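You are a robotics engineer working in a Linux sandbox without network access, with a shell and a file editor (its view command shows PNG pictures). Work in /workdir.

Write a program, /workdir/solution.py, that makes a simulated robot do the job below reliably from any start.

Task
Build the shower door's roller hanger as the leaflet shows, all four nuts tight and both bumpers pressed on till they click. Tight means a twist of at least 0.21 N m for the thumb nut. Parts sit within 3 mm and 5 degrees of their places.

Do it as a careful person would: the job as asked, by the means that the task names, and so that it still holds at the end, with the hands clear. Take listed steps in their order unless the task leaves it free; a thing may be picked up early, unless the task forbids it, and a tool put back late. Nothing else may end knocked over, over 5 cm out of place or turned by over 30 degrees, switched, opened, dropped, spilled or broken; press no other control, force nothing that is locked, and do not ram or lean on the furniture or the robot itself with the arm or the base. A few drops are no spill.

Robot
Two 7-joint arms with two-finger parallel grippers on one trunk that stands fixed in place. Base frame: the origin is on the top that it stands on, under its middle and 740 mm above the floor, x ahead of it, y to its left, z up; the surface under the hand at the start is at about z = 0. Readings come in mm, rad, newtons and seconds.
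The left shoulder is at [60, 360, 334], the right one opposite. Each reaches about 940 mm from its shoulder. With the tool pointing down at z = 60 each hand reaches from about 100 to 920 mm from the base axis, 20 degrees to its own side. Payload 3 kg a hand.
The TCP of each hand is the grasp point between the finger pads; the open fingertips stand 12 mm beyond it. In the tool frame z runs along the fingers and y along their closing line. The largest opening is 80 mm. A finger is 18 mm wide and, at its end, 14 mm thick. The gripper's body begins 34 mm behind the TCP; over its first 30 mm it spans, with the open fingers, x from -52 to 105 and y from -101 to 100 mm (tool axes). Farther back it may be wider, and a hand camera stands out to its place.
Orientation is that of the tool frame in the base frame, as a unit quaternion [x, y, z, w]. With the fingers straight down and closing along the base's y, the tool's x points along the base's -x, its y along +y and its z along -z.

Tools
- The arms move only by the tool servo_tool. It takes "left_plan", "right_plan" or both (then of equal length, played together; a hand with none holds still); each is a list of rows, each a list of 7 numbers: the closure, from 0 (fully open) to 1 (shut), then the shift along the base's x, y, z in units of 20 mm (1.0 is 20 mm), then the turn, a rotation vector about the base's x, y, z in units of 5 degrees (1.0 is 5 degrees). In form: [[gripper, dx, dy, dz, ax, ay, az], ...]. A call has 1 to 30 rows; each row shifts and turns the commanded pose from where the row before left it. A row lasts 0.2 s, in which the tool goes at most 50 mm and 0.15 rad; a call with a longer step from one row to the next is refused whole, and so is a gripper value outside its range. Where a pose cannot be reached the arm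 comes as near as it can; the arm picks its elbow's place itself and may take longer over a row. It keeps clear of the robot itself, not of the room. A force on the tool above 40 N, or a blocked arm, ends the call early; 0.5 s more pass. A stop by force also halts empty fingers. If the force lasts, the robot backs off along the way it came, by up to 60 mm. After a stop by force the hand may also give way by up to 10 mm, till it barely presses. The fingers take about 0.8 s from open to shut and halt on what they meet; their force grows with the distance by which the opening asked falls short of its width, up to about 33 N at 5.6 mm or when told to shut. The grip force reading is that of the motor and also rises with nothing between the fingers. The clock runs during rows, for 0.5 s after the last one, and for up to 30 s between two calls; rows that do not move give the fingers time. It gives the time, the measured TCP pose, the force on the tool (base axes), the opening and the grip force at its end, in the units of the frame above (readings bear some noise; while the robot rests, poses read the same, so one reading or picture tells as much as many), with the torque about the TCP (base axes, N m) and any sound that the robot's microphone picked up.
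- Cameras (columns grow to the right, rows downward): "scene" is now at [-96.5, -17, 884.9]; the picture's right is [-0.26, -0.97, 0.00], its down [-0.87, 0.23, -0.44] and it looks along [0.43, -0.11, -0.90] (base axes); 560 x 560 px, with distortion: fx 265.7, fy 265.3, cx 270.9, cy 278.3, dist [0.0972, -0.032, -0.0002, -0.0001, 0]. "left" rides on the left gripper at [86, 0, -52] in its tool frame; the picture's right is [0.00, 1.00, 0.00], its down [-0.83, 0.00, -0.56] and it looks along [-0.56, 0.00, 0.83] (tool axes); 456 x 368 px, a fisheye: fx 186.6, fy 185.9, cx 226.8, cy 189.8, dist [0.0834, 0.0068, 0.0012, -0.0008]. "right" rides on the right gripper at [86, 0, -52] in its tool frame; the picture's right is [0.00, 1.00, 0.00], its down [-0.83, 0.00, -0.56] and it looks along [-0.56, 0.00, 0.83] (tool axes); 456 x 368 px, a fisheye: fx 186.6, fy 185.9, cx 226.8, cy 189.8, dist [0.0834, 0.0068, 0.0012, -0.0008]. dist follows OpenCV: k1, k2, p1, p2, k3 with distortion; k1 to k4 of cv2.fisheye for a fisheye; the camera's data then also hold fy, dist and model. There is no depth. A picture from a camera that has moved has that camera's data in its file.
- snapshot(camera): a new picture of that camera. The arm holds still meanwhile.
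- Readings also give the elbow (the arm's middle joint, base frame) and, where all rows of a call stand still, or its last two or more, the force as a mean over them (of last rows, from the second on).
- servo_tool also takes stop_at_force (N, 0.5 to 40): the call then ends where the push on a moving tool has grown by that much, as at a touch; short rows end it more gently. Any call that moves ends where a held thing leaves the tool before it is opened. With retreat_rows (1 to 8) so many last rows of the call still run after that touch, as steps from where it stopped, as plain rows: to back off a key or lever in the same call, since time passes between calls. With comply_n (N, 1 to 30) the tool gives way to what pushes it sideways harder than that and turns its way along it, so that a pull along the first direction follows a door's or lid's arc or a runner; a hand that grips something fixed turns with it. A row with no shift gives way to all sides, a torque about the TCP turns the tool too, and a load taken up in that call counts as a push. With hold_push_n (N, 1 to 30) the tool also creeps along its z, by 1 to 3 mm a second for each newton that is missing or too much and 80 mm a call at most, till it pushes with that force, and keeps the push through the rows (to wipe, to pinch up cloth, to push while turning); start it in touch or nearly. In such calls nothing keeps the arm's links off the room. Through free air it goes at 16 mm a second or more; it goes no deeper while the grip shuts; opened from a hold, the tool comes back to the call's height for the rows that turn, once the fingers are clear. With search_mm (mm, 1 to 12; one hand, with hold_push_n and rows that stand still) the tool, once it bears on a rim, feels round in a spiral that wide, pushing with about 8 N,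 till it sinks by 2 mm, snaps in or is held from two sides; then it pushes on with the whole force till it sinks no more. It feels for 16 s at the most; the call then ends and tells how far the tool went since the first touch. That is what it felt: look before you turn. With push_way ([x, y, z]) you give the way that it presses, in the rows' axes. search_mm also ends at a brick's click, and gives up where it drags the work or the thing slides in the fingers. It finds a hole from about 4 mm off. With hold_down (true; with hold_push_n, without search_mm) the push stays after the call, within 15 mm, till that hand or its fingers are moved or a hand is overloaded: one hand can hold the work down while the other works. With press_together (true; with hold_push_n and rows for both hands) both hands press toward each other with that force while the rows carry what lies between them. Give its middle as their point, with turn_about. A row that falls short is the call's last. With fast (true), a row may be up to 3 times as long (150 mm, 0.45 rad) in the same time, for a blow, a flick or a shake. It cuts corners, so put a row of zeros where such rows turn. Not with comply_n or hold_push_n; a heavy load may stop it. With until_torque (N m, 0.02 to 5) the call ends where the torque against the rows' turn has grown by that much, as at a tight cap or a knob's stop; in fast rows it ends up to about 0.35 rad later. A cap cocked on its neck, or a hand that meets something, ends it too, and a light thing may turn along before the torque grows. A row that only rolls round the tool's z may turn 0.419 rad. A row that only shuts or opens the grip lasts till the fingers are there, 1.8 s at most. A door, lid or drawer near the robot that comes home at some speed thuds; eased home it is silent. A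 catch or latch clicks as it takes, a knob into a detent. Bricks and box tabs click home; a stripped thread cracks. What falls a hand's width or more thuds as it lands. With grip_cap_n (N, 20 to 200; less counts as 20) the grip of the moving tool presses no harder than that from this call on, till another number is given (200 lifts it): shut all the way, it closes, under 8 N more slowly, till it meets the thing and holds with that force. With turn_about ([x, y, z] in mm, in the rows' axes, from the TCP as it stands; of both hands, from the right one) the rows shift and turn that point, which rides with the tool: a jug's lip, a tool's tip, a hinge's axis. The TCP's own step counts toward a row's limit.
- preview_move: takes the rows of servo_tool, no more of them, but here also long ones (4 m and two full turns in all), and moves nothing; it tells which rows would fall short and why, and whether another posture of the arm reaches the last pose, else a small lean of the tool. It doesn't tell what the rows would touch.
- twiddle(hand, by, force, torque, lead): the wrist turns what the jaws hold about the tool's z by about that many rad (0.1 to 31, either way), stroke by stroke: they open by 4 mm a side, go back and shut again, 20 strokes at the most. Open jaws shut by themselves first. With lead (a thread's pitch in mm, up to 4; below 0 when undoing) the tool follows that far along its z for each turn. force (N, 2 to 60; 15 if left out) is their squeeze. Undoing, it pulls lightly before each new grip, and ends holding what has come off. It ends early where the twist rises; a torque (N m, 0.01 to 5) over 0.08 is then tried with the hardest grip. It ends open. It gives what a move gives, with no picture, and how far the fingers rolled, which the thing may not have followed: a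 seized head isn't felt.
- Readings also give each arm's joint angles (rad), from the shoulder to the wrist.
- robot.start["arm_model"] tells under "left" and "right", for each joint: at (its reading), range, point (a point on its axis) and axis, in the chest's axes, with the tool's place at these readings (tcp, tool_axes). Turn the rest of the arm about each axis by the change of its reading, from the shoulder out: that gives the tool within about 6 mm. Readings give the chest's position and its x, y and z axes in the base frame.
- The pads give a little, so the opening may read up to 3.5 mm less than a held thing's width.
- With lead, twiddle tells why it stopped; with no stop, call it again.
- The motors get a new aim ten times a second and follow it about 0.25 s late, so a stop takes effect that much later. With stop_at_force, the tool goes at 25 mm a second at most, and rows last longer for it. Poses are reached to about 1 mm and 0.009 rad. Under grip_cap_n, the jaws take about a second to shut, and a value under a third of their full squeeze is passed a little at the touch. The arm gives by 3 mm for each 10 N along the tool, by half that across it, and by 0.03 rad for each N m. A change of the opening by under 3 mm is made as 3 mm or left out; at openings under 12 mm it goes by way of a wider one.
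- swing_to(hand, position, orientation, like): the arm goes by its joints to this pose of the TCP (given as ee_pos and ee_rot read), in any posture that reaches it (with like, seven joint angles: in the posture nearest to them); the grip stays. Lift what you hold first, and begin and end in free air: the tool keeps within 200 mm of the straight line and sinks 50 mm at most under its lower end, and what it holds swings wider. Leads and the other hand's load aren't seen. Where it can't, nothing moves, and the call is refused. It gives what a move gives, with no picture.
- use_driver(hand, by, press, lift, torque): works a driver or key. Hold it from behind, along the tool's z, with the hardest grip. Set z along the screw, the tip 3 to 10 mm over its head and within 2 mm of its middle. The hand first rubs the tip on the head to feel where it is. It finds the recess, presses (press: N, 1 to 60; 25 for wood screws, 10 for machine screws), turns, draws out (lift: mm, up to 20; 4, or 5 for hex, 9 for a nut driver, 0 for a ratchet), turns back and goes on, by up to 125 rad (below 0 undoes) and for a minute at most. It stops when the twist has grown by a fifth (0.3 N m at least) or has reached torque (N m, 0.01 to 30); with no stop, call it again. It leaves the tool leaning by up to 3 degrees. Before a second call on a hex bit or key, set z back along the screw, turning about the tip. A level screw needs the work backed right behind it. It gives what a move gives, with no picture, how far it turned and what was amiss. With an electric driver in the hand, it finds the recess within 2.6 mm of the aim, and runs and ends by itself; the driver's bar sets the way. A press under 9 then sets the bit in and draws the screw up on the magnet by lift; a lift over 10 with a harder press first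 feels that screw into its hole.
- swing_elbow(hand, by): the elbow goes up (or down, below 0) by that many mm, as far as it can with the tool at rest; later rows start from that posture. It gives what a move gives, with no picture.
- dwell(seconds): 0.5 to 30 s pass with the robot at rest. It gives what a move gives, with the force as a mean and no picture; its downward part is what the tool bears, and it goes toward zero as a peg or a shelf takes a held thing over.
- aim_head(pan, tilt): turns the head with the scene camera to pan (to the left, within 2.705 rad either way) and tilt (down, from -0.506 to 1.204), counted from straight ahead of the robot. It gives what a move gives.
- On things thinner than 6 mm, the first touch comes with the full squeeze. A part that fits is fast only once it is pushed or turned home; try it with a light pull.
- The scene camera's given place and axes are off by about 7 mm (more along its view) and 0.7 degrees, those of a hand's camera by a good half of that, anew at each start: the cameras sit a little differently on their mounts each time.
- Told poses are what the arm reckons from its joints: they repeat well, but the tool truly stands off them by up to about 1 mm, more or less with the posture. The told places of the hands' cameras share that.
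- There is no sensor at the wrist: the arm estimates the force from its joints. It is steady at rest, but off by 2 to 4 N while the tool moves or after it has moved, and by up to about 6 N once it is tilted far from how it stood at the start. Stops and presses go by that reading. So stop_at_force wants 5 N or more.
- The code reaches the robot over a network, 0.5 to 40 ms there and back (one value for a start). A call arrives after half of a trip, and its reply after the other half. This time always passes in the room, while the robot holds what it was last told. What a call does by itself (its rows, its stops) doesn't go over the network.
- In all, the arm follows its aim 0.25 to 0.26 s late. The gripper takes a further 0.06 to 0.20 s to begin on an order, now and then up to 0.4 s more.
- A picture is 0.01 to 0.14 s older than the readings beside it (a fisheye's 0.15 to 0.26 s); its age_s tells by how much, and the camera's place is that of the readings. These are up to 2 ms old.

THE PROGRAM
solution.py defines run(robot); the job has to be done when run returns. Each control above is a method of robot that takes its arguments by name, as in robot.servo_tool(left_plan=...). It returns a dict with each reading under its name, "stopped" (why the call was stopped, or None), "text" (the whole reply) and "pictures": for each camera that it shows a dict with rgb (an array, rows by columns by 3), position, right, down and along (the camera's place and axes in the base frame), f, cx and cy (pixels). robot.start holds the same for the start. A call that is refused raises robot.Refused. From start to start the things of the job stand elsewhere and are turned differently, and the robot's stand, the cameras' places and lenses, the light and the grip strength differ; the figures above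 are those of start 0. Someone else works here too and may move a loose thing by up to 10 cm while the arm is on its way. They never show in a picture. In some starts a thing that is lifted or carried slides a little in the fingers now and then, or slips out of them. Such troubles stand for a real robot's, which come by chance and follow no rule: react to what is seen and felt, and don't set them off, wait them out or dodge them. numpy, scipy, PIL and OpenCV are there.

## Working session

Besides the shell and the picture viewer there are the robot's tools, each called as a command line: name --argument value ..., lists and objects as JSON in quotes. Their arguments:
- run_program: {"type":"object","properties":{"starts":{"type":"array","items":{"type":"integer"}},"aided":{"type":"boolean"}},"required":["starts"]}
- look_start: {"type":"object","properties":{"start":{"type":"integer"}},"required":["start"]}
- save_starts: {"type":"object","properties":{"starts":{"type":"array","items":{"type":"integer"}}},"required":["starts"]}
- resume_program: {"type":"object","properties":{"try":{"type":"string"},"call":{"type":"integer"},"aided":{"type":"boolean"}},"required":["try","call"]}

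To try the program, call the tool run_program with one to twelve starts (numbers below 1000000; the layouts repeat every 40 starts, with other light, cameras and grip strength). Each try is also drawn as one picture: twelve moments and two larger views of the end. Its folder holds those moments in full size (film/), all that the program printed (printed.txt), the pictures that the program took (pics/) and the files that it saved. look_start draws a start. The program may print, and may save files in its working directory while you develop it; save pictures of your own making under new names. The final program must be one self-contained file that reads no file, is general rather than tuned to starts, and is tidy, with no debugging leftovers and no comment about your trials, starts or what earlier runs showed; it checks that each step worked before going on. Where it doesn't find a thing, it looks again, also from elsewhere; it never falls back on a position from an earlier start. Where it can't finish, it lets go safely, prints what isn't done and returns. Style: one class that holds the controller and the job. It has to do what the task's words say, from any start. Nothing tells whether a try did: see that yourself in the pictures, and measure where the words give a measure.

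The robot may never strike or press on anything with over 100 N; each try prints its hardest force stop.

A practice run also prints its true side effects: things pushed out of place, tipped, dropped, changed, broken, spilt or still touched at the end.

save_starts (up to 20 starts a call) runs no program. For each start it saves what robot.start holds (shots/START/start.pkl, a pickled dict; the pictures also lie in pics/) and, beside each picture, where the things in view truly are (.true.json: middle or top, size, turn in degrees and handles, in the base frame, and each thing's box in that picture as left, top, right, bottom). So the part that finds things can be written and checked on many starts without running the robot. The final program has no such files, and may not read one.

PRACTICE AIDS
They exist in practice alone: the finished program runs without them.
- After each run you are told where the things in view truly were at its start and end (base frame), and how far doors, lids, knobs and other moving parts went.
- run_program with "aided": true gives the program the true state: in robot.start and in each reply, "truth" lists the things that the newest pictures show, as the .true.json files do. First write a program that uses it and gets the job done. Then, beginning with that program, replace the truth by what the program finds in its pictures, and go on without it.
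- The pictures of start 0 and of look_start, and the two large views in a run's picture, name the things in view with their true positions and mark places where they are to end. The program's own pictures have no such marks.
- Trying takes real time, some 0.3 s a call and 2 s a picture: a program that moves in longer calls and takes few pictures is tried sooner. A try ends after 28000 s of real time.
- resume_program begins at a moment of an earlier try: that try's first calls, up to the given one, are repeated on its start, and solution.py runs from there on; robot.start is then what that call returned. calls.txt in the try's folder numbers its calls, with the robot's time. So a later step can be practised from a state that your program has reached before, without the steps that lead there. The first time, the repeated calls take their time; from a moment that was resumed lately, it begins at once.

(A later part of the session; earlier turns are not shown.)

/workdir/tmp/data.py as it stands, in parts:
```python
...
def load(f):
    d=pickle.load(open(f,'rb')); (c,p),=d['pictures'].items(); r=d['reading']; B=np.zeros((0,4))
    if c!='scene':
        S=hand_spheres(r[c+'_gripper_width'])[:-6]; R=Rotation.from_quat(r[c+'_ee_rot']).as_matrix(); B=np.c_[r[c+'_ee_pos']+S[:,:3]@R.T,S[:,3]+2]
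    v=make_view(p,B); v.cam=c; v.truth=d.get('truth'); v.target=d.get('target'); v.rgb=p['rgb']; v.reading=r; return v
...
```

run_program --starts '[22,11,13,15,16,17,18,20,21,23,27,30]' --aided true

```text
start 22: the program ran to its end; ended at 2401 s after 2075 calls; force stops 0; side effects: dh bumper1 is still touched; picture: runs/024_start22/film.png
truly, at the start (base frame, mm): gasket strip middle [98.0, -182.0, 14.0], turned -130.0 degrees; clamp bar middle [152.0, -227.0, 15.0], turned -130.0 degrees; axle bush middle [612.0, 268.0, 10.0], turned 26.0 degrees; door roller middle [505.0, 149.0, 8.0], turned -68.0 degrees; thick washer middle [438.0, 52.0, 21.0], turned -127.0 degrees; pane sleeve middle [454.0, 331.0, 5.0], turned 65.0 degrees; axle bush middle [182.0, 165.0, 10.0], turned -111.0 degrees; door roller middle [323.0, 138.0, 8.0], turned 118.0 degrees; thick washer middle [402.0, 4.0, 21.0], turned -127.0 degrees; pane sleeve middle [271.0, 365.0, 5.0], turned 144.0 degrees; thumb nut middle [6.0, -188.0, 6.0], turned -13.0 degrees; thumb nut middle [-12.0, -95.0, 6.0], turned -12.0 degrees; end bumper middle [29.0, -141.0, 9.0], turned 83.0 degrees; thumb nut middle [288.0, -76.0, 6.0], turned -129.0 degrees; thumb nut middle [-112.0, 60.0, 6.0], turned -105.0 degrees; end bumper middle [11.0, 142.0, 9.0], turned -126.0 degrees
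truly, at the end (base frame, mm): gasket strip middle [174.0, 36.0, 10.0], turned -136.0 degrees; clamp bar middle [174.0, 35.0, 25.0], turned -136.0 degrees; door roller middle [266.0, 43.0, 19.0], turned -68.0 degrees; thick washer middle [266.0, 42.0, 30.0], turned -129.0 degrees; door roller middle [166.0, -56.0, 19.0], turned 178.0 degrees; thick washer middle [166.0, -56.0, 30.0], turned -143.0 degrees; thumb nut middle [166.0, -56.0, 39.0], turned -106.0 degrees; thumb nut middle [207.0, 67.0, 34.0], turned 111.0 degrees; end bumper middle [248.0, 108.0, 19.0], turned 122.0 degrees; thumb nut middle [266.0, 42.0, 39.0], turned -151.0 degrees; thumb nut middle [142.0, 4.0, 34.0], turned 19.0 degrees; end bumper middle [162.0, -28.0, 146.0], turned 33.0 degrees; hanger plate middle [198.0, 12.0, 22.0], turned -136.0 degrees; plate rest middle [125.0, -205.0, 6.0], turned -130.0 degrees; peg block middle [420.0, 28.0, 12.0], turned -127.0 degrees; leaflet middle [450.0, -163.0, 133.0], turned -133.0 degrees
Trouble: the nut is not where it was seen.
Trouble: the nut is not where it was seen.
Trouble: the nut is not where it was seen.
Trouble: the nut is not where it was seen.
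Trouble: the clamp bar has tipped between the fingers.
Trouble: the hanger plate is not where it was seen.
Trouble: the hanger plate is not where it was seen.
Trouble: the hanger plate is not where it was seen.
CAP at right bumper
t 2400.7 calls 2076 previews 436 looks 188 cpu 215

start 11: the program ran to its end; ended at 1153 s after 795 calls; force stops 0; side effects: none; picture: runs/024_start11/film.png
truly, at the start (base frame, mm): gasket strip middle [369.0, -289.0, 14.0], turned -82.0 degrees; clamp bar middle [439.0, -279.0, 15.0], turned -82.0 degrees; axle bush middle [106.0, -21.0, 10.0], turned 59.0 degrees; door roller middle [341.0, 247.0, 8.0], turned -22.0 degrees; thick washer middle [437.0, 260.0, 21.0], turned -85.0 degrees; pane sleeve middle [296.0, 160.0, 5.0], turned 160.0 degrees; axle bush middle [255.0, 268.0, 10.0], turned -176.0 degrees; door roller middle [168.0, 203.0, 8.0], turned 103.0 degrees; thick washer middle [442.0, 201.0, 21.0], turned -85.0 degrees; pane sleeve middle [520.0, 343.0, 5.0], turned 57.0 degrees; thumb nut middle [236.0, -377.0, 6.0], turned 20.0 degrees; thumb nut middle [504.0, -180.0, 6.0], turned -77.0 degrees; end bumper middle [312.0, -310.0, 9.0], turned -100.0 degrees; thumb nut middle [499.0, -338.0, 6.0], turned 175.0 degrees; thumb nut middle [36.0, -212.0, 6.0], turned 3.0 degrees; end bumper middle [293.0, -371.0, 9.0], turned 156.0 degrees
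truly, at the end (base frame, mm): gasket strip middle [296.0, -50.0, 10.0], turned -92.0 degrees; clamp bar middle [296.0, -49.0, 25.0], turned -92.0 degrees; door roller middle [358.0, 19.0, 19.0], turned 22.0 degrees; door roller middle [354.0, -121.0, 19.0], turned 101.0 degrees; thick washer middle [354.0, -122.0, 30.0], turned -87.0 degrees; thumb nut middle [298.0, -5.0, 34.0], turned -2.0 degrees; thumb nut middle [353.0, -121.0, 39.0], turned -19.0 degrees; end bumper middle [293.0, -153.0, 19.0], turned -89.0 degrees; thumb nut middle [357.0, 19.0, 39.0], turned 172.0 degrees; thumb nut middle [295.0, -95.0, 34.0], turned -119.0 degrees; end bumper middle [299.0, 53.0, 19.0], turned -139.0 degrees
The roller hanger is built.
t 1152.5 calls 795 previews 71 looks 87 cpu 54

start 13: the program ran to its end; ended at 1351 s after 927 calls; force stops 0; side effects: none; picture: runs/024_start13/film.png
truly, at the start (base frame, mm): gasket strip middle [468.0, -228.0, 14.0], turned -86.0 degrees; clamp bar middle [538.0, -224.0, 15.0], turned -86.0 degrees; axle bush middle [305.0, 272.0, 10.0], turned -50.0 degrees; door roller middle [212.0, -21.0, 8.0], turned 45.0 degrees; thick washer middle [402.0, 316.0, 21.0], turned -88.0 degrees; pane sleeve middle [424.0, 494.0, 5.0], turned -51.0 degrees; axle bush middle [215.0, 187.0, 10.0], turned 145.0 degrees; door roller middle [259.0, 372.0, 8.0], turned 5.0 degrees; thick washer middle [405.0, 256.0, 21.0], turned -88.0 degrees; pane sleeve middle [123.0, 241.0, 5.0], turned 39.0 degrees; thumb nut middle [403.0, -186.0, 6.0], turned -170.0 degrees; thumb nut middle [210.0, -115.0, 6.0], turned 72.0 degrees; end bumper middle [443.0, -99.0, 9.0], turned 168.0 degrees; thumb nut middle [346.0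, -287.0, 6.0], turned -138.0 degrees; thumb nut middle [441.0, 105.0, 6.0], turned 91.0 degrees; end bumper middle [415.0, -308.0, 9.0], turned -32.0 degrees
truly, at the end (base frame, mm): gasket strip middle [296.0, 53.0, 10.0], turned -93.0 degrees; clamp bar middle [295.0, 53.0, 25.0], turned -93.0 degrees; door roller middle [356.0, 121.0, 19.0], turned -17.0 degrees; thick washer middle [351.0, -19.0, 30.0], turned -88.0 degrees; door roller middle [352.0, -19.0, 19.0], turned 33.0 degrees; thick washer middle [357.0, 120.0, 30.0], turned -16.0 degrees; thumb nut middle [351.0, -19.0, 39.0], turned -120.0 degrees; thumb nut middle [293.0, 8.0, 34.0], turned 19.0 degrees; end bumper middle [291.0, -50.0, 19.0], turned 175.0 degrees; thumb nut middle [297.0, 98.0, 34.0], turned -159.0 degrees; thumb nut middle [357.0, 121.0, 39.0], turned 59.0 degrees; end bumper middle [299.0, 156.0, 19.0], turned 70.0 degrees
Trouble: the right bush (axle stud) is not seen in its seat.
Trouble: the left sleeve (clamp studs) does not go on.
Trouble: the sleeve slipped out of the fingers.
The roller hanger is built.
t 1350.7 calls 927 previews 73 looks 81 cpu 52

start 15: the program ran to its end; ended at 1033 s after 707 calls; force stops 0; side effects: none; picture: runs/024_start15/film.png
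truly, at the start (base frame, mm): gasket strip middle [424.0, -349.0, 14.0], turned -101.0 degrees; clamp bar middle [493.0, -363.0, 15.0], turned -101.0 degrees; axle bush middle [228.0, 168.0, 10.0], turned -168.0 degrees; door roller middle [219.0, -7.0, 8.0], turned -25.0 degrees; thick washer middle [323.0, 187.0, 21.0], turned -96.0 degrees; pane sleeve middle [407.0, 251.0, 5.0], turned -10.0 degrees; axle bush middle [201.0, 288.0, 10.0], turned -5.0 degrees; door roller middle [202.0, -189.0, 8.0], turned 24.0 degrees; thick washer middle [316.0, 127.0, 21.0], turned -96.0 degrees; pane sleeve middle [528.0, -28.0, 5.0], turned -127.0 degrees; thumb nut middle [522.0, -127.0, 6.0], turned 114.0 degrees; thumb nut middle [207.0, 83.0, 6.0], turned -110.0 degrees; end bumper middle [284.0, -258.0, 9.0], turned -18.0 degrees; thumb nut middle [297.0, -206.0, 6.0], turned 177.0 degrees; thumb nut middle [475.0, -183.0, 6.0], turned -72.0 degrees; end bumper middle [314.0, -353.0, 9.0], turned 57.0 degrees
truly, at the end (base frame, mm): gasket strip middle [296.0, -47.0, 10.0], turned -91.0 degrees; clamp bar middle [296.0, -47.0, 25.0], turned -91.0 degrees; door roller middle [357.0, 21.0, 19.0], turned 19.0 degrees; thick washer middle [354.0, -119.0, 30.0], turned -95.0 degrees; door roller middle [354.0, -119.0, 19.0], turned -52.0 degrees; thick washer middle [356.0, 22.0, 30.0], turned -97.0 degrees; thumb nut middle [295.0, -93.0, 34.0], turned 77.0 degrees; thumb nut middle [354.0, -119.0, 39.0], turned -108.0 degrees; end bumper middle [294.0, -151.0, 19.0], turned -145.0 degrees; thumb nut middle [297.0, -3.0, 34.0], turned 160.0 degrees; thumb nut middle [356.0, 21.0, 39.0], turned -85.0 degrees; end bumper middle [298.0, 55.0, 19.0], turned 28.0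 degrees
The roller hanger is built.
t 1033.4 calls 707 previews 60 looks 74 cpu 44

start 16: the program ran to its end; ended at 1143 s after 788 calls; force stops 0; side effects: none; picture: runs/024_start16/film.png
truly, at the start (base frame, mm): gasket strip middle [337.0, -352.0, 14.0], turned -95.0 degrees; clamp bar middle [407.0, -359.0, 15.0], turned -95.0 degrees; axle bush middle [237.0, 297.0, 10.0], turned 137.0 degrees; door roller middle [271.0, 131.0, 8.0], turned -172.0 degrees; thick washer middle [551.0, 143.0, 21.0], turned -89.0 degrees; pane sleeve middle [137.0, 38.0, 5.0], turned 2.0 degrees; axle bush middle [272.0, 231.0, 10.0], turned -28.0 degrees; door roller middle [444.0, 226.0, 8.0], turned -11.0 degrees; thick washer middle [552.0, 83.0, 21.0], turned -89.0 degrees; pane sleeve middle [364.0, 378.0, 5.0], turned 61.0 degrees; thumb nut middle [376.0, -217.0, 6.0], turned 138.0 degrees; thumb nut middle [405.0, -486.0, 6.0], turned 15.0 degrees; end bumper middle [255.0, -396.0, 9.0], turned 69.0 degrees; thumb nut middle [182.0, -302.0, 6.0], turned -33.0 degrees; thumb nut middle [475.0, -227.0, 6.0], turned 28.0 degrees; end bumper middle [483.0, -357.0, 9.0], turned 138.0 degrees
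truly, at the end (base frame, mm): gasket strip middle [297.0, -50.0, 10.0], turned -91.0 degrees; clamp bar middle [296.0, -49.0, 25.0], turned 89.0 degrees; door roller middle [354.0, -120.0, 19.0], turned 157.0 degrees; thick washer middle [357.0, 20.0, 30.0], turned -15.0 degrees; door roller middle [356.0, 20.0, 19.0], turned 63.0 degrees; thick washer middle [354.0, -120.0, 30.0], turned -90.0 degrees; thumb nut middle [355.0, -120.0, 39.0], turned 82.0 degrees; thumb nut middle [297.0, -4.0, 34.0], turned -27.0 degrees; end bumper middle [295.0, -152.0, 19.0], turned -134.0 degrees; thumb nut middle [296.0, -94.0, 34.0], turned 177.0 degrees; thumb nut middle [357.0, 20.0, 39.0], turned 9.0 degrees; end bumper middle [298.0, 54.0, 19.0], turned -2.0 degrees
Trouble: the bush slipped out of the fingers.
Trouble: the nut slipped out of the fingers.
The roller hanger is built.
t 1142.9 calls 788 previews 69 looks 83 cpu 55

start 17: the program ran to its end; ended at 1163 s after 786 calls; force stops 0; side effects: none; picture: runs/024_start17/film.png
truly, at the start (base frame, mm): gasket strip middle [442.0, -352.0, 14.0], turned -81.0 degrees; clamp bar middle [511.0, -341.0, 15.0], turned -81.0 degrees; axle bush middle [482.0, -78.0, 10.0], turned -52.0 degrees; door roller middle [369.0, 293.0, 8.0], turned -35.0 degrees; thick washer middle [473.0, 167.0, 21.0], turned -85.0 degrees; pane sleeve middle [391.0, 107.0, 5.0], turned 128.0 degrees; axle bush middle [424.0, -27.0, 10.0], turned -155.0 degrees; door roller middle [217.0, 39.0, 8.0], turned 28.0 degrees; thick washer middle [479.0, 108.0, 21.0], turned -85.0 degrees; pane sleeve middle [232.0, 187.0, 5.0], turned 157.0 degrees; thumb nut middle [215.0, -334.0, 6.0], turned 86.0 degrees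; thumb nut middle [273.0, -457.0, 6.0], turned 6.0 degrees; end bumper middle [168.0, -62.0, 9.0], turned -173.0 degrees; thumb nut middle [178.0, -138.0, 6.0], turned -57.0 degrees; thumb nut middle [283.0, -266.0, 6.0], turned -96.0 degrees; end bumper middle [211.0, -84.0, 9.0], turned -87.0 degrees
truly, at the end (base frame, mm): gasket strip middle [294.0, -47.0, 10.0], turned 89.0 degrees; clamp bar middle [294.0, -48.0, 25.0], turned -91.0 degrees; door roller middle [355.0, 22.0, 19.0], turned -37.0 degrees; thick washer middle [356.0, 21.0, 30.0], turned -101.0 degrees; door roller middle [352.0, -119.0, 19.0], turned 27.0 degrees; thick washer middle [352.0, -119.0, 30.0], turned -85.0 degrees; thumb nut middle [293.0, -93.0, 34.0], turned 34.0 degrees; thumb nut middle [296.0, -3.0, 34.0], turned -5.0 degrees; end bumper middle [297.0, 55.0, 19.0], turned -65.0 degrees; thumb nut middle [352.0, -119.0, 39.0], turned -136.0 degrees; thumb nut middle [355.0, 21.0, 39.0], turned -104.0 degrees; end bumper middle [292.0, -151.0, 19.0], turned -156.0 degrees
Trouble: the nut slipped out of the fingers.
The roller hanger is built.
t 1162.7 calls 786 previews 72 looks 83 cpu 60

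start 18: the program ran to its end; ended at 1387 s after 929 calls; force stops 0; side effects: none; picture: runs/024_start18/film.png
truly, at the start (base frame, mm): gasket strip middle [336.0, -285.0, 14.0], turned -123.0 degrees; clamp bar middle [395.0, -323.0, 15.0], turned -123.0 degrees; axle bush middle [393.0, 442.0, 10.0], turned 85.0 degrees; door roller middle [176.0, 43.0, 8.0], turned 161.0 degrees; thick washer middle [418.0, 233.0, 21.0], turned -68.0 degrees; pane sleeve middle [510.0, 128.0, 5.0], turned 60.0 degrees; axle bush middle [241.0, 354.0, 10.0], turned -24.0 degrees; door roller middle [335.0, 273.0, 8.0], turned -125.0 degrees; thick washer middle [440.0, 177.0, 21.0], turned -68.0 degrees; pane sleeve middle [245.0, 209.0, 5.0], turned -100.0 degrees; thumb nut middle [515.0, -121.0, 6.0], turned -105.0 degrees; thumb nut middle [251.0, 114.0, 6.0], turned 144.0 degrees; end bumper middle [154.0, -169.0, 9.0], turned 178.0 degrees; thumb nut middle [184.0, -341.0, 6.0], turned -109.0 degrees; thumb nut middle [221.0, -110.0, 6.0], turned 84.0 degrees; end bumper middle [115.0, -109.0, 9.0], turned -103.0 degrees
truly, at the end (base frame, mm): gasket strip middle [296.0, -44.0, 10.0], turned -91.0 degrees; clamp bar middle [296.0, -44.0, 25.0], turned -92.0 degrees; door roller middle [353.0, -116.0, 19.0], turned 100.0 degrees; thick washer middle [353.0, -116.0, 30.0], turned -85.0 degrees; door roller middle [356.0, 24.0, 19.0], turned -51.0 degrees; thick washer middle [356.0, 24.0, 30.0], turned 4.0 degrees; thumb nut middle [297.0, 0.0, 34.0], turned -157.0 degrees; thumb nut middle [356.0, 23.0, 39.0], turned 11.0 degrees; end bumper middle [298.0, 58.0, 19.0], turned 132.0 degrees; thumb nut middle [294.0, -90.0, 34.0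], turned 138.0 degrees; thumb nut middle [352.0, -116.0, 39.0], turned 11.0 degrees; end bumper middle [292.0, -148.0, 19.0], turned -74.0 degrees
Trouble: the fingers do not get down round the nut.
The roller hanger is built.
t 1386.6 calls 929 previews 108 looks 110 cpu 87

start 20: the program ran to its end; ended at 1301 s after 879 calls; force stops 1, the hardest at 40 N; side effects: none; picture: runs/024_start20/film.png
truly, at the start (base frame, mm): gasket strip middle [342.0, -439.0, 14.0], turned -96.0 degrees; clamp bar middle [412.0, -446.0, 15.0], turned -96.0 degrees; axle bush middle [286.0, 132.0, 10.0], turned -30.0 degrees; door roller middle [121.0, 162.0, 8.0], turned 36.0 degrees; thick washer middle [443.0, 137.0, 21.0], turned -118.0 degrees; axle bush middle [301.0, 353.0, 10.0], turned -81.0 degrees; door roller middle [307.0, 43.0, 8.0], turned -165.0 degrees; thick washer middle [414.0, 84.0, 21.0], turned -118.0 degrees; pane sleeve middle [127.0, -35.0, 5.0], turned 135.0 degrees; thumb nut middle [428.0, -145.0, 6.0], turned 31.0 degrees; thumb nut middle [433.0, -40.0, 6.0], turned -27.0 degrees; end bumper middle [415.0, -289.0, 9.0], turned 24.0 degrees; thumb nut middle [297.0, -316.0, 6.0], turned 84.0 degrees; thumb nut middle [160.0, -241.0, 6.0], turned 70.0 degrees; end bumper middle [501.0, -392.0, 9.0], turned 37.0 degrees; leaflet middle [616.0, -61.0, 133.0], turned -82.0 degrees
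truly, at the end (base frame, mm): gasket strip middle [295.0, -149.0, 10.0], turned -91.0 degrees; clamp bar middle [295.0, -150.0, 25.0], turned 90.0 degrees; door roller middle [353.0, -219.0, 19.0], turned 4.0 degrees; thick washer middle [353.0, -219.0, 30.0], turned -119.0 degrees; door roller middle [354.0, -79.0, 19.0], turned 121.0 degrees; thumb nut middle [354.0, -79.0, 39.0], turned 2.0 degrees; thumb nut middle [353.0, -219.0, 39.0], turned -70.0 degrees; end bumper middle [294.0, -252.0, 19.0], turned 119.0 degrees; thumb nut middle [295.0, -104.0, 34.0], turned 67.0 degrees; thumb nut middle [295.0, -194.0, 34.0], turned 19.0 degrees; end bumper middle [296.0, -46.0, 19.0], turned -115.0 degrees
Trouble: the bush slipped out of the fingers.
Trouble: the sleeve slipped out of the fingers.
The roller hanger is built.
t 1300.9 calls 879 previews 88 looks 100 cpu 75

start 21: the program ran to its end; ended at 1236 s after 814 calls; force stops 0; side effects: none; picture: runs/024_start21/film.png
truly, at the start (base frame, mm): gasket strip middle [318.0, -145.0, 14.0], turned -87.0 degrees; clamp bar middle [388.0, -141.0, 15.0], turned -87.0 degrees; axle bush middle [514.0, 231.0, 10.0], turned 124.0 degrees; door roller middle [246.0, 370.0, 8.0], turned -64.0 degrees; thick washer middle [375.0, 404.0, 21.0], turned -76.0 degrees; pane sleeve middle [519.0, 445.0, 5.0], turned 88.0 degrees; axle bush middle [424.0, 104.0, 10.0], turned 52.0 degrees; door roller middle [317.0, 541.0, 8.0], turned 10.0 degrees; thick washer middle [390.0, 346.0, 21.0], turned -76.0 degrees; pane sleeve middle [569.0, 539.0, 5.0], turned 99.0 degrees; thumb nut middle [253.0, -51.0, 6.0], turned 0.0 degrees; thumb nut middle [230.0, 155.0, 6.0], turned -146.0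 degrees; end bumper middle [158.0, -124.0, 9.0], turned -122.0 degrees; thumb nut middle [463.0, -142.0, 6.0], turned -127.0 degrees; thumb nut middle [63.0, 110.0, 6.0], turned -129.0 degrees; end bumper middle [125.0, -16.0, 9.0], turned -18.0 degrees
truly, at the end (base frame, mm): gasket strip middle [295.0, 149.0, 10.0], turned -91.0 degrees; clamp bar middle [295.0, 148.0, 25.0], turned -91.0 degrees; door roller middle [352.0, 78.0, 19.0], turned 25.0 degrees; thick washer middle [353.0, 78.0, 30.0], turned 163.0 degrees; door roller middle [355.0, 217.0, 19.0], turned -51.0 degrees; thick washer middle [355.0, 217.0, 30.0], turned -18.0 degrees; thumb nut middle [352.0, 77.0, 39.0], turned -51.0 degrees; thumb nut middle [296.0, 194.0, 34.0], turned -156.0 degrees; end bumper middle [293.0, 46.0, 19.0], turned -123.0 degrees; thumb nut middle [355.0, 217.0, 39.0], turned -147.0 degrees; thumb nut middle [294.0, 104.0, 34.0], turned -172.0 degrees; end bumper middle [297.0, 252.0, 19.0], turned 96.0 degrees
Trouble: the roller slipped out of the fingers.
Trouble: the sleeve slipped out of the fingers.
The roller hanger is built.
t 1236.0 calls 814 previews 76 looks 84 cpu 60

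start 23: the program ran to its end; ended at 1074 s after 700 calls; force stops 0; side effects: none; picture: runs/024_start23/film.png
truly, at the start (base frame, mm): gasket strip middle [394.0, -166.0, 14.0], turned -100.0 degrees; clamp bar middle [463.0, -177.0, 15.0], turned -100.0 degrees; axle bush middle [476.0, 376.0, 10.0], turned 15.0 degrees; door roller middle [164.0, 125.0, 8.0], turned -58.0 degrees; thick washer middle [390.0, 357.0, 21.0], turned -121.0 degrees; pane sleeve middle [459.0, 108.0, 5.0], turned -41.0 degrees; axle bush middle [255.0, 284.0, 10.0], turned -144.0 degrees; door roller middle [272.0, 472.0, 8.0], turned 156.0 degrees; thick washer middle [359.0, 306.0, 21.0], turned -121.0 degrees; pane sleeve middle [477.0, 69.0, 5.0], turned -77.0 degrees; thumb nut middle [317.0, 208.0, 6.0], turned 21.0 degrees; thumb nut middle [205.0, -8.0, 6.0], turned 126.0 degrees; end bumper middle [213.0, -91.0, 9.0], turned -106.0 degrees; thumb nut middle [263.0, -248.0, 6.0], turned -31.0 degrees; thumb nut middle [307.0, -156.0, 6.0], turned 133.0 degrees; end bumper middle [447.0, -13.0, 9.0], turned 106.0 degrees
truly, at the end (base frame, mm): gasket strip middle [296.0, 51.0, 10.0], turned -91.0 degrees; clamp bar middle [295.0, 51.0, 25.0], turned -91.0 degrees; door roller middle [356.0, 120.0, 19.0], turned 1.0 degrees; thick washer middle [354.0, -20.0, 30.0], turned -32.0 degrees; door roller middle [354.0, -20.0, 19.0], turned 124.0 degrees; thick washer middle [356.0, 120.0, 30.0], turned -121.0 degrees; thumb nut middle [356.0, 120.0, 39.0], turned 67.0 degrees; thumb nut middle [295.0, 6.0, 34.0], turned -14.0 degrees; end bumper middle [297.0, 154.0, 19.0], turned -68.0 degrees; thumb nut middle [297.0, 96.0, 34.0], turned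 -58.0 degrees; thumb nut middle [354.0, -20.0, 39.0], turned 99.0 degrees; end bumper middle [295.0, -52.0, 19.0], turned 102.0 degrees
The roller hanger is built.
t 1074.2 calls 700 previews 69 looks 73 cpu 55

start 27: the program ran to its end; ended at 1308 s after 908 calls; force stops 0; side effects: none; picture: runs/024_start27/film.png
truly, at the start (base frame, mm): gasket strip middle [447.0, -250.0, 14.0], turned -83.0 degrees; clamp bar middle [516.0, -242.0, 15.0], turned -83.0 degrees; axle bush middle [221.0, 374.0, 10.0], turned -170.0 degrees; door roller middle [487.0, 254.0, 8.0], turned -124.0 degrees; thick washer middle [368.0, 177.0, 21.0], turned -58.0 degrees; pane sleeve middle [373.0, 341.0, 5.0], turned 110.0 degrees; axle bush middle [105.0, -20.0, 10.0], turned -114.0 degrees; door roller middle [305.0, 267.0, 8.0], turned -134.0 degrees; thick washer middle [400.0, 126.0, 21.0], turned -58.0 degrees; pane sleeve middle [255.0, 138.0, 5.0], turned -170.0 degrees; thumb nut middle [365.0, -472.0, 6.0], turned 29.0 degrees; thumb nut middle [72.0, -194.0, 6.0], turned 20.0 degrees; end bumper middle [213.0, -283.0, 9.0], turned -176.0 degrees; thumb nut middle [217.0, -349.0, 6.0], turned -151.0 degrees; thumb nut middle [482.0, -20.0, 6.0], turned -99.0 degrees; end bumper middle [169.0, -195.0, 9.0], turned -40.0 degrees
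truly, at the end (base frame, mm): gasket strip middle [295.0, -47.0, 10.0], turned -93.0 degrees; clamp bar middle [296.0, -47.0, 25.0], turned -93.0 degrees; door roller middle [351.0, -119.0, 19.0], turned -96.0 degrees; thick washer middle [350.0, -119.0, 30.0], turned 0.0 degrees; door roller middle [358.0, 21.0, 19.0], turned -77.0 degrees; thick washer middle [358.0, 21.0, 30.0], turned -105.0 degrees; thumb nut middle [351.0, -119.0, 39.0], turned 65.0 degrees; thumb nut middle [298.0, -1.0, 34.0], turned 21.0 degrees; end bumper middle [301.0, 57.0, 19.0], turned 99.0 degrees; thumb nut middle [293.0, -91.0, 34.0], turned 165.0 degrees; thumb nut middle [358.0, 20.0, 39.0], turned -123.0 degrees; end bumper middle [290.0, -149.0, 19.0], turned -115.0 degrees
Trouble: the sleeve slipped out of the fingers.
Trouble: it found no way there; nothing moved.
The roller hanger is built.
t 1308.2 calls 908 previews 87 looks 100 cpu 84

start 30: the program ran to its end; ended at 1168 s after 796 calls; force stops 0; side effects: none; picture: runs/024_start30/film.png
truly, at the start (base frame, mm): gasket strip middle [411.0, -280.0, 14.0], turned -57.0 degrees; clamp bar middle [469.0, -242.0, 15.0], turned -57.0 degrees; axle bush middle [235.0, 245.0, 10.0], turned 158.0 degrees; door roller middle [154.0, -40.0, 8.0], turned -21.0 degrees; thick washer middle [507.0, 224.0, 21.0], turned -97.0 degrees; pane sleeve middle [456.0, 367.0, 5.0], turned -150.0 degrees; axle bush middle [381.0, 243.0, 10.0], turned 180.0 degrees; door roller middle [236.0, 443.0, 8.0], turned 6.0 degrees; thick washer middle [500.0, 164.0, 21.0], turned -97.0 degrees; thumb nut middle [164.0, -274.0, 6.0], turned 1.0 degrees; thumb nut middle [228.0, -177.0, 6.0], turned 152.0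 degrees; end bumper middle [176.0, -181.0, 9.0], turned -58.0 degrees; thumb nut middle [193.0, 31.0, 6.0], turned -95.0 degrees; thumb nut middle [485.0, -38.0, 6.0], turned 147.0 degrees; end bumper middle [315.0, -358.0, 9.0], turned -133.0 degrees; leaflet middle [672.0, 65.0, 133.0], turned -92.0 degrees
truly, at the end (base frame, mm): gasket strip middle [296.0, 51.0, 10.0], turned -92.0 degrees; clamp bar middle [295.0, 51.0, 25.0], turned -92.0 degrees; door roller middle [356.0, 120.0, 19.0], turned -22.0 degrees; thick washer middle [353.0, -20.0, 30.0], turned -23.0 degrees; door roller middle [353.0, -20.0, 19.0], turned 78.0 degrees; thick washer middle [356.0, 119.0, 30.0], turned -98.0 degrees; thumb nut middle [295.0, 6.0, 34.0], turned -55.0 degrees; thumb nut middle [296.0, 96.0, 34.0], turned 122.0 degrees; end bumper middle [293.0, -52.0, 19.0], turned -51.0 degrees; thumb nut middle [353.0, -20.0, 39.0], turned -85.0 degrees; thumb nut middle [356.0, 120.0, 39.0], turned 111.0 degrees; end bumper middle [298.0, 154.0, 19.0], turned -68.0 degrees
Trouble: the nut slipped out of the fingers.
The roller hanger is built.
t 1167.9 calls 796 previews 72 looks 86 cpu 60
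```

```bash
cd /workdir && rm -rf tmp/src_024; cp -r src tmp/src_024 && grep -n "=====\|MISHAP\|REFUSED" runs/024_start22/log.txt | cut -c1-120; echo; grep -n -B6 -A3 "STOPPED servo_tool.*above\|STOPPED servo_tool.*40" runs/024_start20/log.txt | cut -c1-260 | head -40
```

```text
11:99 #78 ===== left bush (axle stud)
21:127 #106 ===== right bush (axle stud)
29:166 #136 ===== left roller (axle stud)
37:189 #155 ===== right roller (axle stud)
45:228 #190 ===== left washer (axle stud)
53:260 #217 ===== right washer (axle stud)
61:285 #241 ===== left nut (axle stud)
80:390 #302 ===== right nut (axle stud)
139:510 #406 MISHAP the nut is not where it was seen
140:513 #409 ===== right nut (axle stud)
211:634 #527 MISHAP the nut is not where it was seen
212:636 #529 ===== right nut (axle stud)
277:757 #641 MISHAP the nut is not where it was seen
278:760 #643 ===== right nut (axle stud)
345:882 #757 MISHAP the nut is not where it was seen
346:885 #759 ===== right nut (axle stud)
445:1228 #1077 ===== gasket (clamp studs)
465:1281 #1119 ===== left sleeve (clamp studs)
476:1324 #1156 ===== right sleeve (clamp studs)
496:1390 #1220 ===== clamp bar (clamp studs)
510:1424 #1245 MISHAP the clamp bar has tipped between the fingers
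511:1425 #1246 ===== clamp bar (clamp studs)
525:1476 #1291 ===== left nut (clamp studs)
563:1739 #1477 ===== right nut (clamp studs)
614:1980 #1673 ===== left bumper
647:2109 #1788 ===== right bumper
683:2264 #1928 MISHAP the hanger plate is not where it was seen
684:2265 #1929 ===== right bumper
695:2329 #1997 MISHAP the hanger plate is not where it was seen
696:2330 #1998 ===== right bumper
707:2382 #2056 MISHAP the hanger plate is not where it was seen
708:2384 #2057 ===== right bumper

133-613 #429 on stud left sleeve (clamp studs) 0.52 [ 0.   0.  -0.5] 0.75
134-613 #429 ===== right sleeve (clamp studs)
135-613 #429   hands ['left'] 0.0
136-629 #436   v52 map [ 43. -57. 115.] gas0 cla1 rol0 was0 bus0 sle1 nut2 bum2 cpu 0.15
137-629 #436 seize left sleeve [126.97 -34.33   5.  ] axis [0. 0. 1.] score 0.73 yaw/lean [15.  0.]
138-636 #442   width 17.2 [0.09 0.   8.7 ]
139:637 #445 STOPPED servo_tool stopped in row 12 (left hand): the held thing left the tool; the commanded pose is now the measured  t 640.3 [297.0, -195.4, 89.4] [0.7, 1.0, 0.1] [174.1, 158.9, 565.2] [59.8, -840.3, 300.7] [0.0, 1.3, 1.9] [79.0, -390.8, 658.9]
140-640 #445 MISHAP the sleeve slipped out of the fingers
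141-642 #447 ===== right sleeve (clamp studs)
142-642 #447   hands ['left'] 0.0
--
238-1118 #751   v84 map [ 459. -491.  122.] gas0 cla0 rol0 was0 bus0 sle0 nut0 bum2 cpu 0.5
239-1118 #751 seize right bumper [ 520.35 -433.77   11.  ] axis [0. 0. 1.] score 0.66 yaw/lean [45.  0.]
240-1122 #754   width 15.2 [-0.14  0.    8.1 ]
241-1133 #760   v85 face_seat in hand: truth-belief (tool) [1.37 0.47 0.41] tilt 1
242-1133 #760 hold 0.26 0.31
243-1139 #765 lower left bumper 0.0 0.0 0.98 10
244:1139 #766 STOPPED servo_tool stopped in row 8 (right hand): the force on the tool passed its limit at 40 N (the readings are from t 1141.2 [60.0, 839.7, 300.4] [0.6, -0.1, -0.7] [24.1, 389.9, 657.1] [295.1, -46.4, 25.3] [0.1, 1.6, 1.8] [237.0, -272.9, 595.
245-1139 #766 SOUND ['heard: snap']
246-1141 #766 push 25 -1.92 snap
247-1144 #770 on stud left bumper 0.58 [0.  0.8 2. ] 1.0
```

```bash
cd /workdir && sed -n '81,100p' runs/024_start22/log.txt | cut -c1-250; echo ...; sed -n '346,445p' runs/024_start22/log.txt | grep -v "preview\|elbow" | cut -c1-170 | tail -42; echo ...; sed -n '647,706p' runs/024_start22/log.txt | grep -v elbow| cut -c1-250
```

```text
402 #307   v35 map [-174.  120.  111.] gas1 cla1 rol0 was0 bus0 sle2 nut2 bum2 cpu 0.42
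402 #308   preview left_ left hand would fall short: row 4, 5, 6, 7, 8, 9, 10, 11, 12, 13 (row 4: the arm would meet the robot's body; short by 8.0 mm and 0.0 rad; another posture of the arm reac
402 #309   preview left_ left hand would fall short: row 4, 9, 10, 11, 12, 13, 14, 15, 16 (row 4: the arm would meet the robot's body; short by 8.0 mm and 0.0 rad; another posture of the arm reac
402 #310   preview left_ left hand would fall short: row 4, 11, 12, 13, 14, 15, 16, 17, 18, 19 (row 4: the arm would meet the robot's body; short by 8.0 mm and 0.0 rad; another posture of the arm
402 #311   preview left_ left hand would fall short: row 4, 5, 6, 7, 8, 9, 10 (row 4: the arm would meet the robot's body; short by 8.0 mm and 0.0 rad; another posture of the arm reaches the last
402 #312   preview left_ left hand would fall short: row 4, 9, 10, 11, 12, 13, 14, 15, 16, 17 (row 4: the arm would meet the robot's body; short by 8.0 mm and 0.0 rad; another posture of the arm 
402 #313   preview left_ left hand would fall short: row 4, 12, 13, 14, 15, 16, 17, 18, 19, 20 (row 4: the arm would meet the robot's body; short by 8.0 mm and 0.0 rad; another posture of the arm
402 #314   preview left_ left hand would fall short: row 4, 5, 6, 7, 8, 9, 10, 11, 12, 13 (row 4: the arm would meet the robot's body; short by 8.0 mm and 0.0 rad; another posture of the arm reac
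410 #318   v36 map [-77.  81. 219.] gas1 cla1 rol0 was0 bus0 sle2 nut3 bum2 cpu 0.89
417 #322   v37 map [-135.  143.  111.] gas1 cla1 rol0 was0 bus0 sle2 nut2 bum2 cpu 0.75
417 #323   preview left_ left hand would fall short: row 6, 7, 8, 9, 10, 11, 12, 13 (row 6: the arm would meet the robot's body; short by 14.0 mm and 0.314 rad; another posture of the arm reaches
417 #324   preview left_ left hand would fall short: row 8, 9, 10, 11, 12, 13, 14, 15 (row 8: the arm would meet the robot's body; short by 5.0 mm and 0.279 rad; another posture of the arm reache
417 #325   preview left_ left hand would fall short: row 10, 11, 12, 13, 14, 15, 16, 17, 18, 19 (row 10: the arm would meet the robot's body; short by 3.0 mm and 0.14 rad; another posture of the 
417 #326   preview left_ left hand would fall short: row 6, 7, 8, 9, 10, 11, 12, 13 (row 6: the arm would meet the robot's body; short by 14.0 mm and 0.332 rad; another posture of the arm reaches
417 #327   preview left_ left hand would fall short: row 8, 9, 10, 11, 12, 13, 14, 15, 16 (row 8: the arm would meet the robot's body; short by 3.0 mm and 0.157 rad; another posture of the arm re
417 #328   preview left_ left hand would fall short: row 11, 12, 13, 14, 15, 16, 17, 18, 19 (row 11: the arm would meet the robot's body; short by 7.0 mm and 0.367 rad; another posture of the arm
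424 #332   v38 map [-78.  82. 220.] gas1 cla1 rol0 was0 bus0 sle2 nut3 bum2 cpu 0.9
424 #333   preview left_ left hand would fall short: row 6, 7, 8, 9, 10, 11, 12, 13, 14, 15 (row 6: the arm would meet the robot's body; short by 7.0 mm and 0.244 rad; another posture of the arm 
424 #334   preview left_ left hand would fall short: row 6, 7, 8, 9, 10, 11, 12, 13, 14, 15, 16, 17, 18 (row 6: the arm would meet the robot's body; short by 2.0 mm and 0.262 rad; another posture
424 #335   preview left_ left hand would fall short: row 6, 7, 8, 9, 10, 11, 12, 13, 14, 15, 16, 17, 18, 19, 20, 21 (row 6: the arm would meet the robot's body; short by 36.0 mm and 0.052 rad; an
...
885 #759 ===== right nut (axle stud)
891 #769   v98 map [-78.  82. 219.] gas1 cla1 rol0 was0 bus0 sle2 nut3 bum2 cpu 0.78
900 #775   v99 map [-173.  120.  111.] gas1 cla1 rol0 was0 bus0 sle2 nut2 bum2 cpu 0.52
907 #780   v100 map [-78.  83. 219.] gas1 cla1 rol0 was0 bus0 sle2 nut3 bum2 cpu 0.86
914 #787   v101 map [-135.  142.  112.] gas1 cla1 rol0 was0 bus0 sle2 nut2 bum2 cpu 0.88
922 #797   v102 map [-79.  82. 219.] gas1 cla1 rol0 was0 bus0 sle2 nut3 bum2 cpu 0.91
930 #803   v103 map [-173.  119.  111.] gas1 cla1 rol0 was0 bus0 sle2 nut2 bum2 cpu 0.67
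937 #808   v104 map [-78.  81. 219.] gas1 cla1 rol0 was0 bus0 sle2 nut3 bum2 cpu 0.98
945 #815   v105 map [-135.  143.  111.] gas1 cla1 rol0 was0 bus0 sle2 nut2 bum2 cpu 0.92
953 #825   v106 map [-79.  81. 219.] gas1 cla1 rol0 was0 bus0 sle2 nut3 bum2 cpu 0.95
962 #834   v107 map [-174.  120.  111.] gas1 cla1 rol0 was0 bus0 sle2 nut2 bum2 cpu 0.52
969 #839   v108 map [-78.  82. 220.] gas1 cla1 rol0 was0 bus0 sle2 nut2 bum2 cpu 0.97
978 #843   v109 map [  80. -162.  218.] gas1 cla1 rol0 was0 bus0 sle2 nut2 bum2 cpu 1.69
999 #855   v110 map [   3. -191.  138.] gas1 cla1 rol0 was0 bus0 sle2 nut2 bum2 cpu 0.92
999 #855 seize right nut [   5.84 -188.03    6.  ] axis [0. 0. 1.] score 0.72 yaw/lean [45. 42.]
1008 #861   width 27.0 [-7.1 -0.   7.2]
1010 #863 set_down
1024 #877   v111 set_down in hand: truth-belief (tool) [ 0.71  0.5  -0.98] tilt 0
1024 #877   v111 map [210. 182. 149.] gas1 cla1 rol0 was0 bus0 sle2 nut1 bum2 cpu 0.97
1031 #884   v112 map [236. 199. 138.] gas1 cla1 rol0 was0 bus0 sle2 nut2 bum2 cpu 1.21
1036 #889   v113 map [240. 161. 211.] gas1 cla1 rol0 was0 bus0 sle2 nut2 bum2 cpu 1.31
1053 #907   v114 map [402. 401. 211.] gas1 cla1 rol0 was0 bus0 sle2 nut2 bum2 cpu 0.86
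1063 #930   v115 map [323. 199. 104.] gas1 cla1 rol0 was0 bus0 sle2 nut2 bum2 cpu 0.84
1063 #930 seize right nut [239.42 200.05   6.  ] axis [0. 0. 1.] score 0.57 yaw/lean [180.   0.]
1070 #936   width 27.0 [-0.32  0.   10.  ]
1080 #946   v116 face_seat in hand: truth-belief (tool) [0.19 0.22 1.  ] tilt 1
1080 #946 hold 0.56 0.56
1082 #948 lower right nut (axle stud) 0.0 0.0 8.27 11
1086 #951 stroke 2.6 2.6 44.58 [-0.05  0.03  7.97] [0.1, -2.3, 1.4]
1101 #965 stroke 5.0 7.61 44.58 [0.15 0.03 6.87] [-0.5, -1.9, 0.4]
1114 #977 stroke 5.01 12.61 44.58 [ 0.15 -0.07  5.67] [0.5, -4.2, 1.7]
1126 #989 stroke 5.0 17.61 44.58 [ 0.25 -0.17  4.47] [-1.7, -4.3, 8.7]
1139 #1001 stroke 5.01 22.63 44.58 [ 0.75 -0.67  3.07] [1.2, -2.5, 0.9]
1155 #1016 stroke 5.0 27.63 44.58 [-0.95  0.13  2.67] [-2.5, -4.9, 7.1]
1170 #1031 stroke 5.0 32.63 44.58 [-0.85  0.03  1.37] [-4.0, -3.5, 2.5]
1186 #1046 stroke 5.0 37.63 44.58 [-0.65  0.03  0.37] [-3.0, -3.4, 0.5]
1201 #1061 stroke 5.0 42.64 44.58 [-1.25 -0.07 -0.23] [-1.2, -5.6, 1.9]
1207 #1067 stroke 2 44.65 44.58 [-1.25 -0.27 -0.23] [0.0, -8.6, 6.6]
1212 #1074 STOPPED twiddle the twist at the wrist rose to the torque asked for t 1225.7
1226 #1074 twiddle the twist at the wrist rose to the torque asked for 0.04 2 [-0.45  0.33  0.87]
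1228 #1077 on stud right nut (axle stud) 0.44 [ 0.8  0.8 -1. ] 1.0
1228 #1077 ===== gasket (clamp studs)
...
2109 #1788 ===== right bumper
2109 #1788   hands ['right'] -12.0
2131 #1803   v163 map [ 10. 141. 146.] gas0 cla0 rol0 was0 bus0 sle0 nut0 bum1 cpu 0.96
2131 #1803 seize left bumper [ 11.8  141.91   8.48] axis [-0.57 -0.82 -0.05] score 0.66 yaw/lean [ 2.46 42.  ]
2137 #1807   width 22.2 [-5.08  0.    5.55]
2138 #1808 set_down
2144 #1812   v164 set_down in hand: truth-belief (tool) [ 1.39 -0.61  0.42] tilt 90
2144 #1812   v164 map [340. 147. 158.] gas0 cla0 rol0 was0 bus0 sle0 nut0 bum0 cpu 0.01
2150 #1818   v165 map [367. 163. 146.] gas0 cla0 rol0 was0 bus0 sle0 nut0 bum1 cpu 1.43
2158 #1821 swing_to left [57.9, 390.8, 659.2] None
2168 #1830   v166 map [345.  49.  61.] gas0 cla0 rol0 was0 bus0 sle0 nut0 bum1 cpu 0.52
2168 #1830 seize right bumper [365.01 159.42   8.48] axis [-0.2  -0.98 -0.05] score 0.71 yaw/lean [ 78.6 -25. ]
2175 #1836   width 14.5 [6.04 0.   5.94]
2177 #1838 set_down
2184 #1846   v167 set_down in hand: truth-belief (tool) [ 1.3  -0.27 -1.39] tilt 18
2184 #1846   v167 map [360. 107. 153.] gas0 cla0 rol0 was0 bus0 sle0 nut0 bum0 cpu 0.01
2190 #1852   v168 map [359. 142. 136.] gas0 cla0 rol0 was0 bus0 sle0 nut0 bum1 cpu 1.28
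2208 #1867   v169 map [359.  27.  84.] gas0 cla0 rol0 was0 bus0 sle0 nut0 bum1 cpu 0.88
2208 #1867 seize right bumper [359.14 126.23  11.  ] axis [0. 0. 1.] score 0.69 yaw/lean [ 90. -12.]
2216 #1873   width 14.5 [1.05 0.   3.77]
2225 #1884   v170 face_seat in hand: truth-belief (tool) [ 0.28  0.19 -0.47] tilt 1
2225 #1884 hold 0.18 0.23
2232 #1892   v171 look_from in hand: truth-belief (tool) [ 0.33  0.12 -0.7 ] tilt 32
2239 #1900   v172 face_seat in hand: truth-belief (tool) [ 0.89 -0.04  0.01] tilt 1
2239 #1900 hold 0.17 0.22
2247 #1909   v173 look_from in hand: truth-belief (tool) [ 0.24 -0.19 -0.52] tilt 32
2255 #1918   v174 face_seat in hand: truth-belief (tool) [ 0.12  0.1  -0.23] tilt 1
2255 #1918 hold 0.14 0.15
2264 #1928   v175 look_from in hand: truth-belief (tool) [ 0.05 -0.43 -0.6 ] tilt 32
2264 #1928 MISHAP the hanger plate is not where it was seen
2265 #1929 ===== right bumper
2265 #1929   hands ['right'] -12.0
2274 #1939   v176 face_seat in hand: truth-belief (tool) [ 0.63 -0.42  0.38] tilt 0
2274 #1939 hold 0.14 0.18
2286 #1951   v177 look_from in hand: truth-belief (tool) [ 0.74  0.17 -0.34] tilt 32
2297 #1963   v178 face_seat in hand: truth-belief (tool) [ 0.17 -0.33 -0.45] tilt 1
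2297 #1963 hold 0.14 0.16
2310 #1976   v179 look_from in hand: truth-belief (tool) [ 0.54  0.43 -0.22] tilt 31
2322 #1989   v180 face_seat in hand: truth-belief (tool) [ 0.44 -0.12  0.42] tilt 0
2322 #1989 hold 0.13 0.17
2329 #1997   v181 look_from in hand: truth-belief (tool) [-0.37 -0.32 -0.22] tilt 31
2329 #1997 MISHAP the hanger plate is not where it was seen
2330 #1998 ===== right bumper
2330 #1998   hands ['right'] -12.0
2336 #2006   v182 face_seat in hand: truth-belief (tool) [ 0.51 -0.03 -0.21] tilt 1
2336 #2006 hold 0.15 0.18
2345 #2015   v183 look_from in hand: truth-belief (tool) [-0.18 -0.29 -0.59] tilt 31
2353 #2024   v184 face_seat in hand: truth-belief (tool) [-0.41  0.19 -0.22] tilt 0
2353 #2024 hold 0.16 0.18
2362 #2034   v185 look_from in hand: truth-belief (tool) [-0.18  0.36  0.27] tilt 31
2371 #2044   v186 face_seat in hand: truth-belief (tool) [-0.05 -0.11 -0.5 ] tilt 1
2371 #2044 hold 0.19 0.2
2382 #2056   v187 look_from in hand: truth-belief (tool) [-0.68 -0.09 -0.13] tilt 31
```

```bash
cd /workdir/tmp && cat views.py; python3 - <<'E'
from views import *
ims=[]
for n in ('035','037','170','174'):
    f=glob.glob('/workdir/runs/024_start22/v%s*.pkl'%n)[0]; d=pickle.load(open(f,'rb')); p=list(d['pictures'].values())[0]; ims.append(np.asarray(p['rgb']))
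im=np.vstack([np.hstack(ims[:2]),np.hstack(ims[2:])]); cv2.imwrite('o.png',cv2.resize(im,None,fx=1.3,fy=1.3)[...,::-1])
E
```

```text
import sys,pickle,glob,os,time; sys.path.insert(0,'/workdir/tmp')
os.system('cd /workdir; cat src/[a-y]*.py > tmp/mod.py')
from mod import *
np.set_printoptions(suppress=True,linewidth=170,precision=2)
NAMES={'axle bush':'bush','door roller':'roller','thick washer':'washer','thumb nut':'nut','pane sleeve':'sleeve','end bumper':'bumper','gasket strip':'gasket','clamp bar':'clamp bar'}
KIND={k.name:k for k in KINDS}
def state(f):
    """builder in the state of this saved view, and the view"""
    d=pickle.load(open(f,'rb')); (c,p),=d['pictures'].items(); n=int(f.split('start')[-1].split('/')[0])%40
    b=HangerBuilder(SimpleNamespace(start=pickle.load(open(f'/workdir/shots/{n}/start.pkl','rb'))))
    b.reading.update(d['reading']); b.camera_error[c]=d['err']; b.table_colour[c]=d['table']; b.plate=d['plate']; b.leaflet=d['leaflet']; b.to_wall=heading(b.plate[3])[:2]
    un=lambda t:None if t is None else SimpleNamespace(**{**t,'kind':KIND[t['kind']]})
    b.held=un(d['held']); b.things=[un(t) for t in d['things']]; b.done=SEATS[:d['done']]; b.astray=set(d['astray']); b.stands=d.get('stands',[])
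    v=b.view_of(c,p); v.rgb=p['rgb']; v.truth=d['truth']; v.t=d['reading']['t']; v.who=d['who']
    return b,v
def crop(v,centre,things=(),half=60,scale=3,text=''):
    u=project(v,np.array(centre,float)); im=np.ascontiguousarray(v.rgb)
    M=np.array([[scale,0,scale*(half-u[0])],[0,scale,scale*(half-u[1])]]); im=cv2.warpAffine(im,M,(2*half*scale,)*2,flags=cv2.INTER_CUBIC)
    for t,col in zip(things,[(255,0,0),(0,255,0),(0,128,255),(255,255,0)]*9):
        P,_,F=contour(t.kind,t.place[None],t.axes,v.place)
        for p in project(v,P[0][F[0]]): cv2.circle(im,tuple(int(round(x)) for x in M@np.r_[p,1]),1,col,-1)
    cv2.putText(im,text,(3,14),0,0.45,(255,255,0),1); return im
def sheet(ims,out,cols=5):
    from PIL import Image
    ims=list(ims)+[0*ims[0]]*(-len(ims)%cols); Image.fromarray(np.vstack([np.hstack(ims[i:i+cols]) for i in range(0,len(ims),cols)])).save(out)
```

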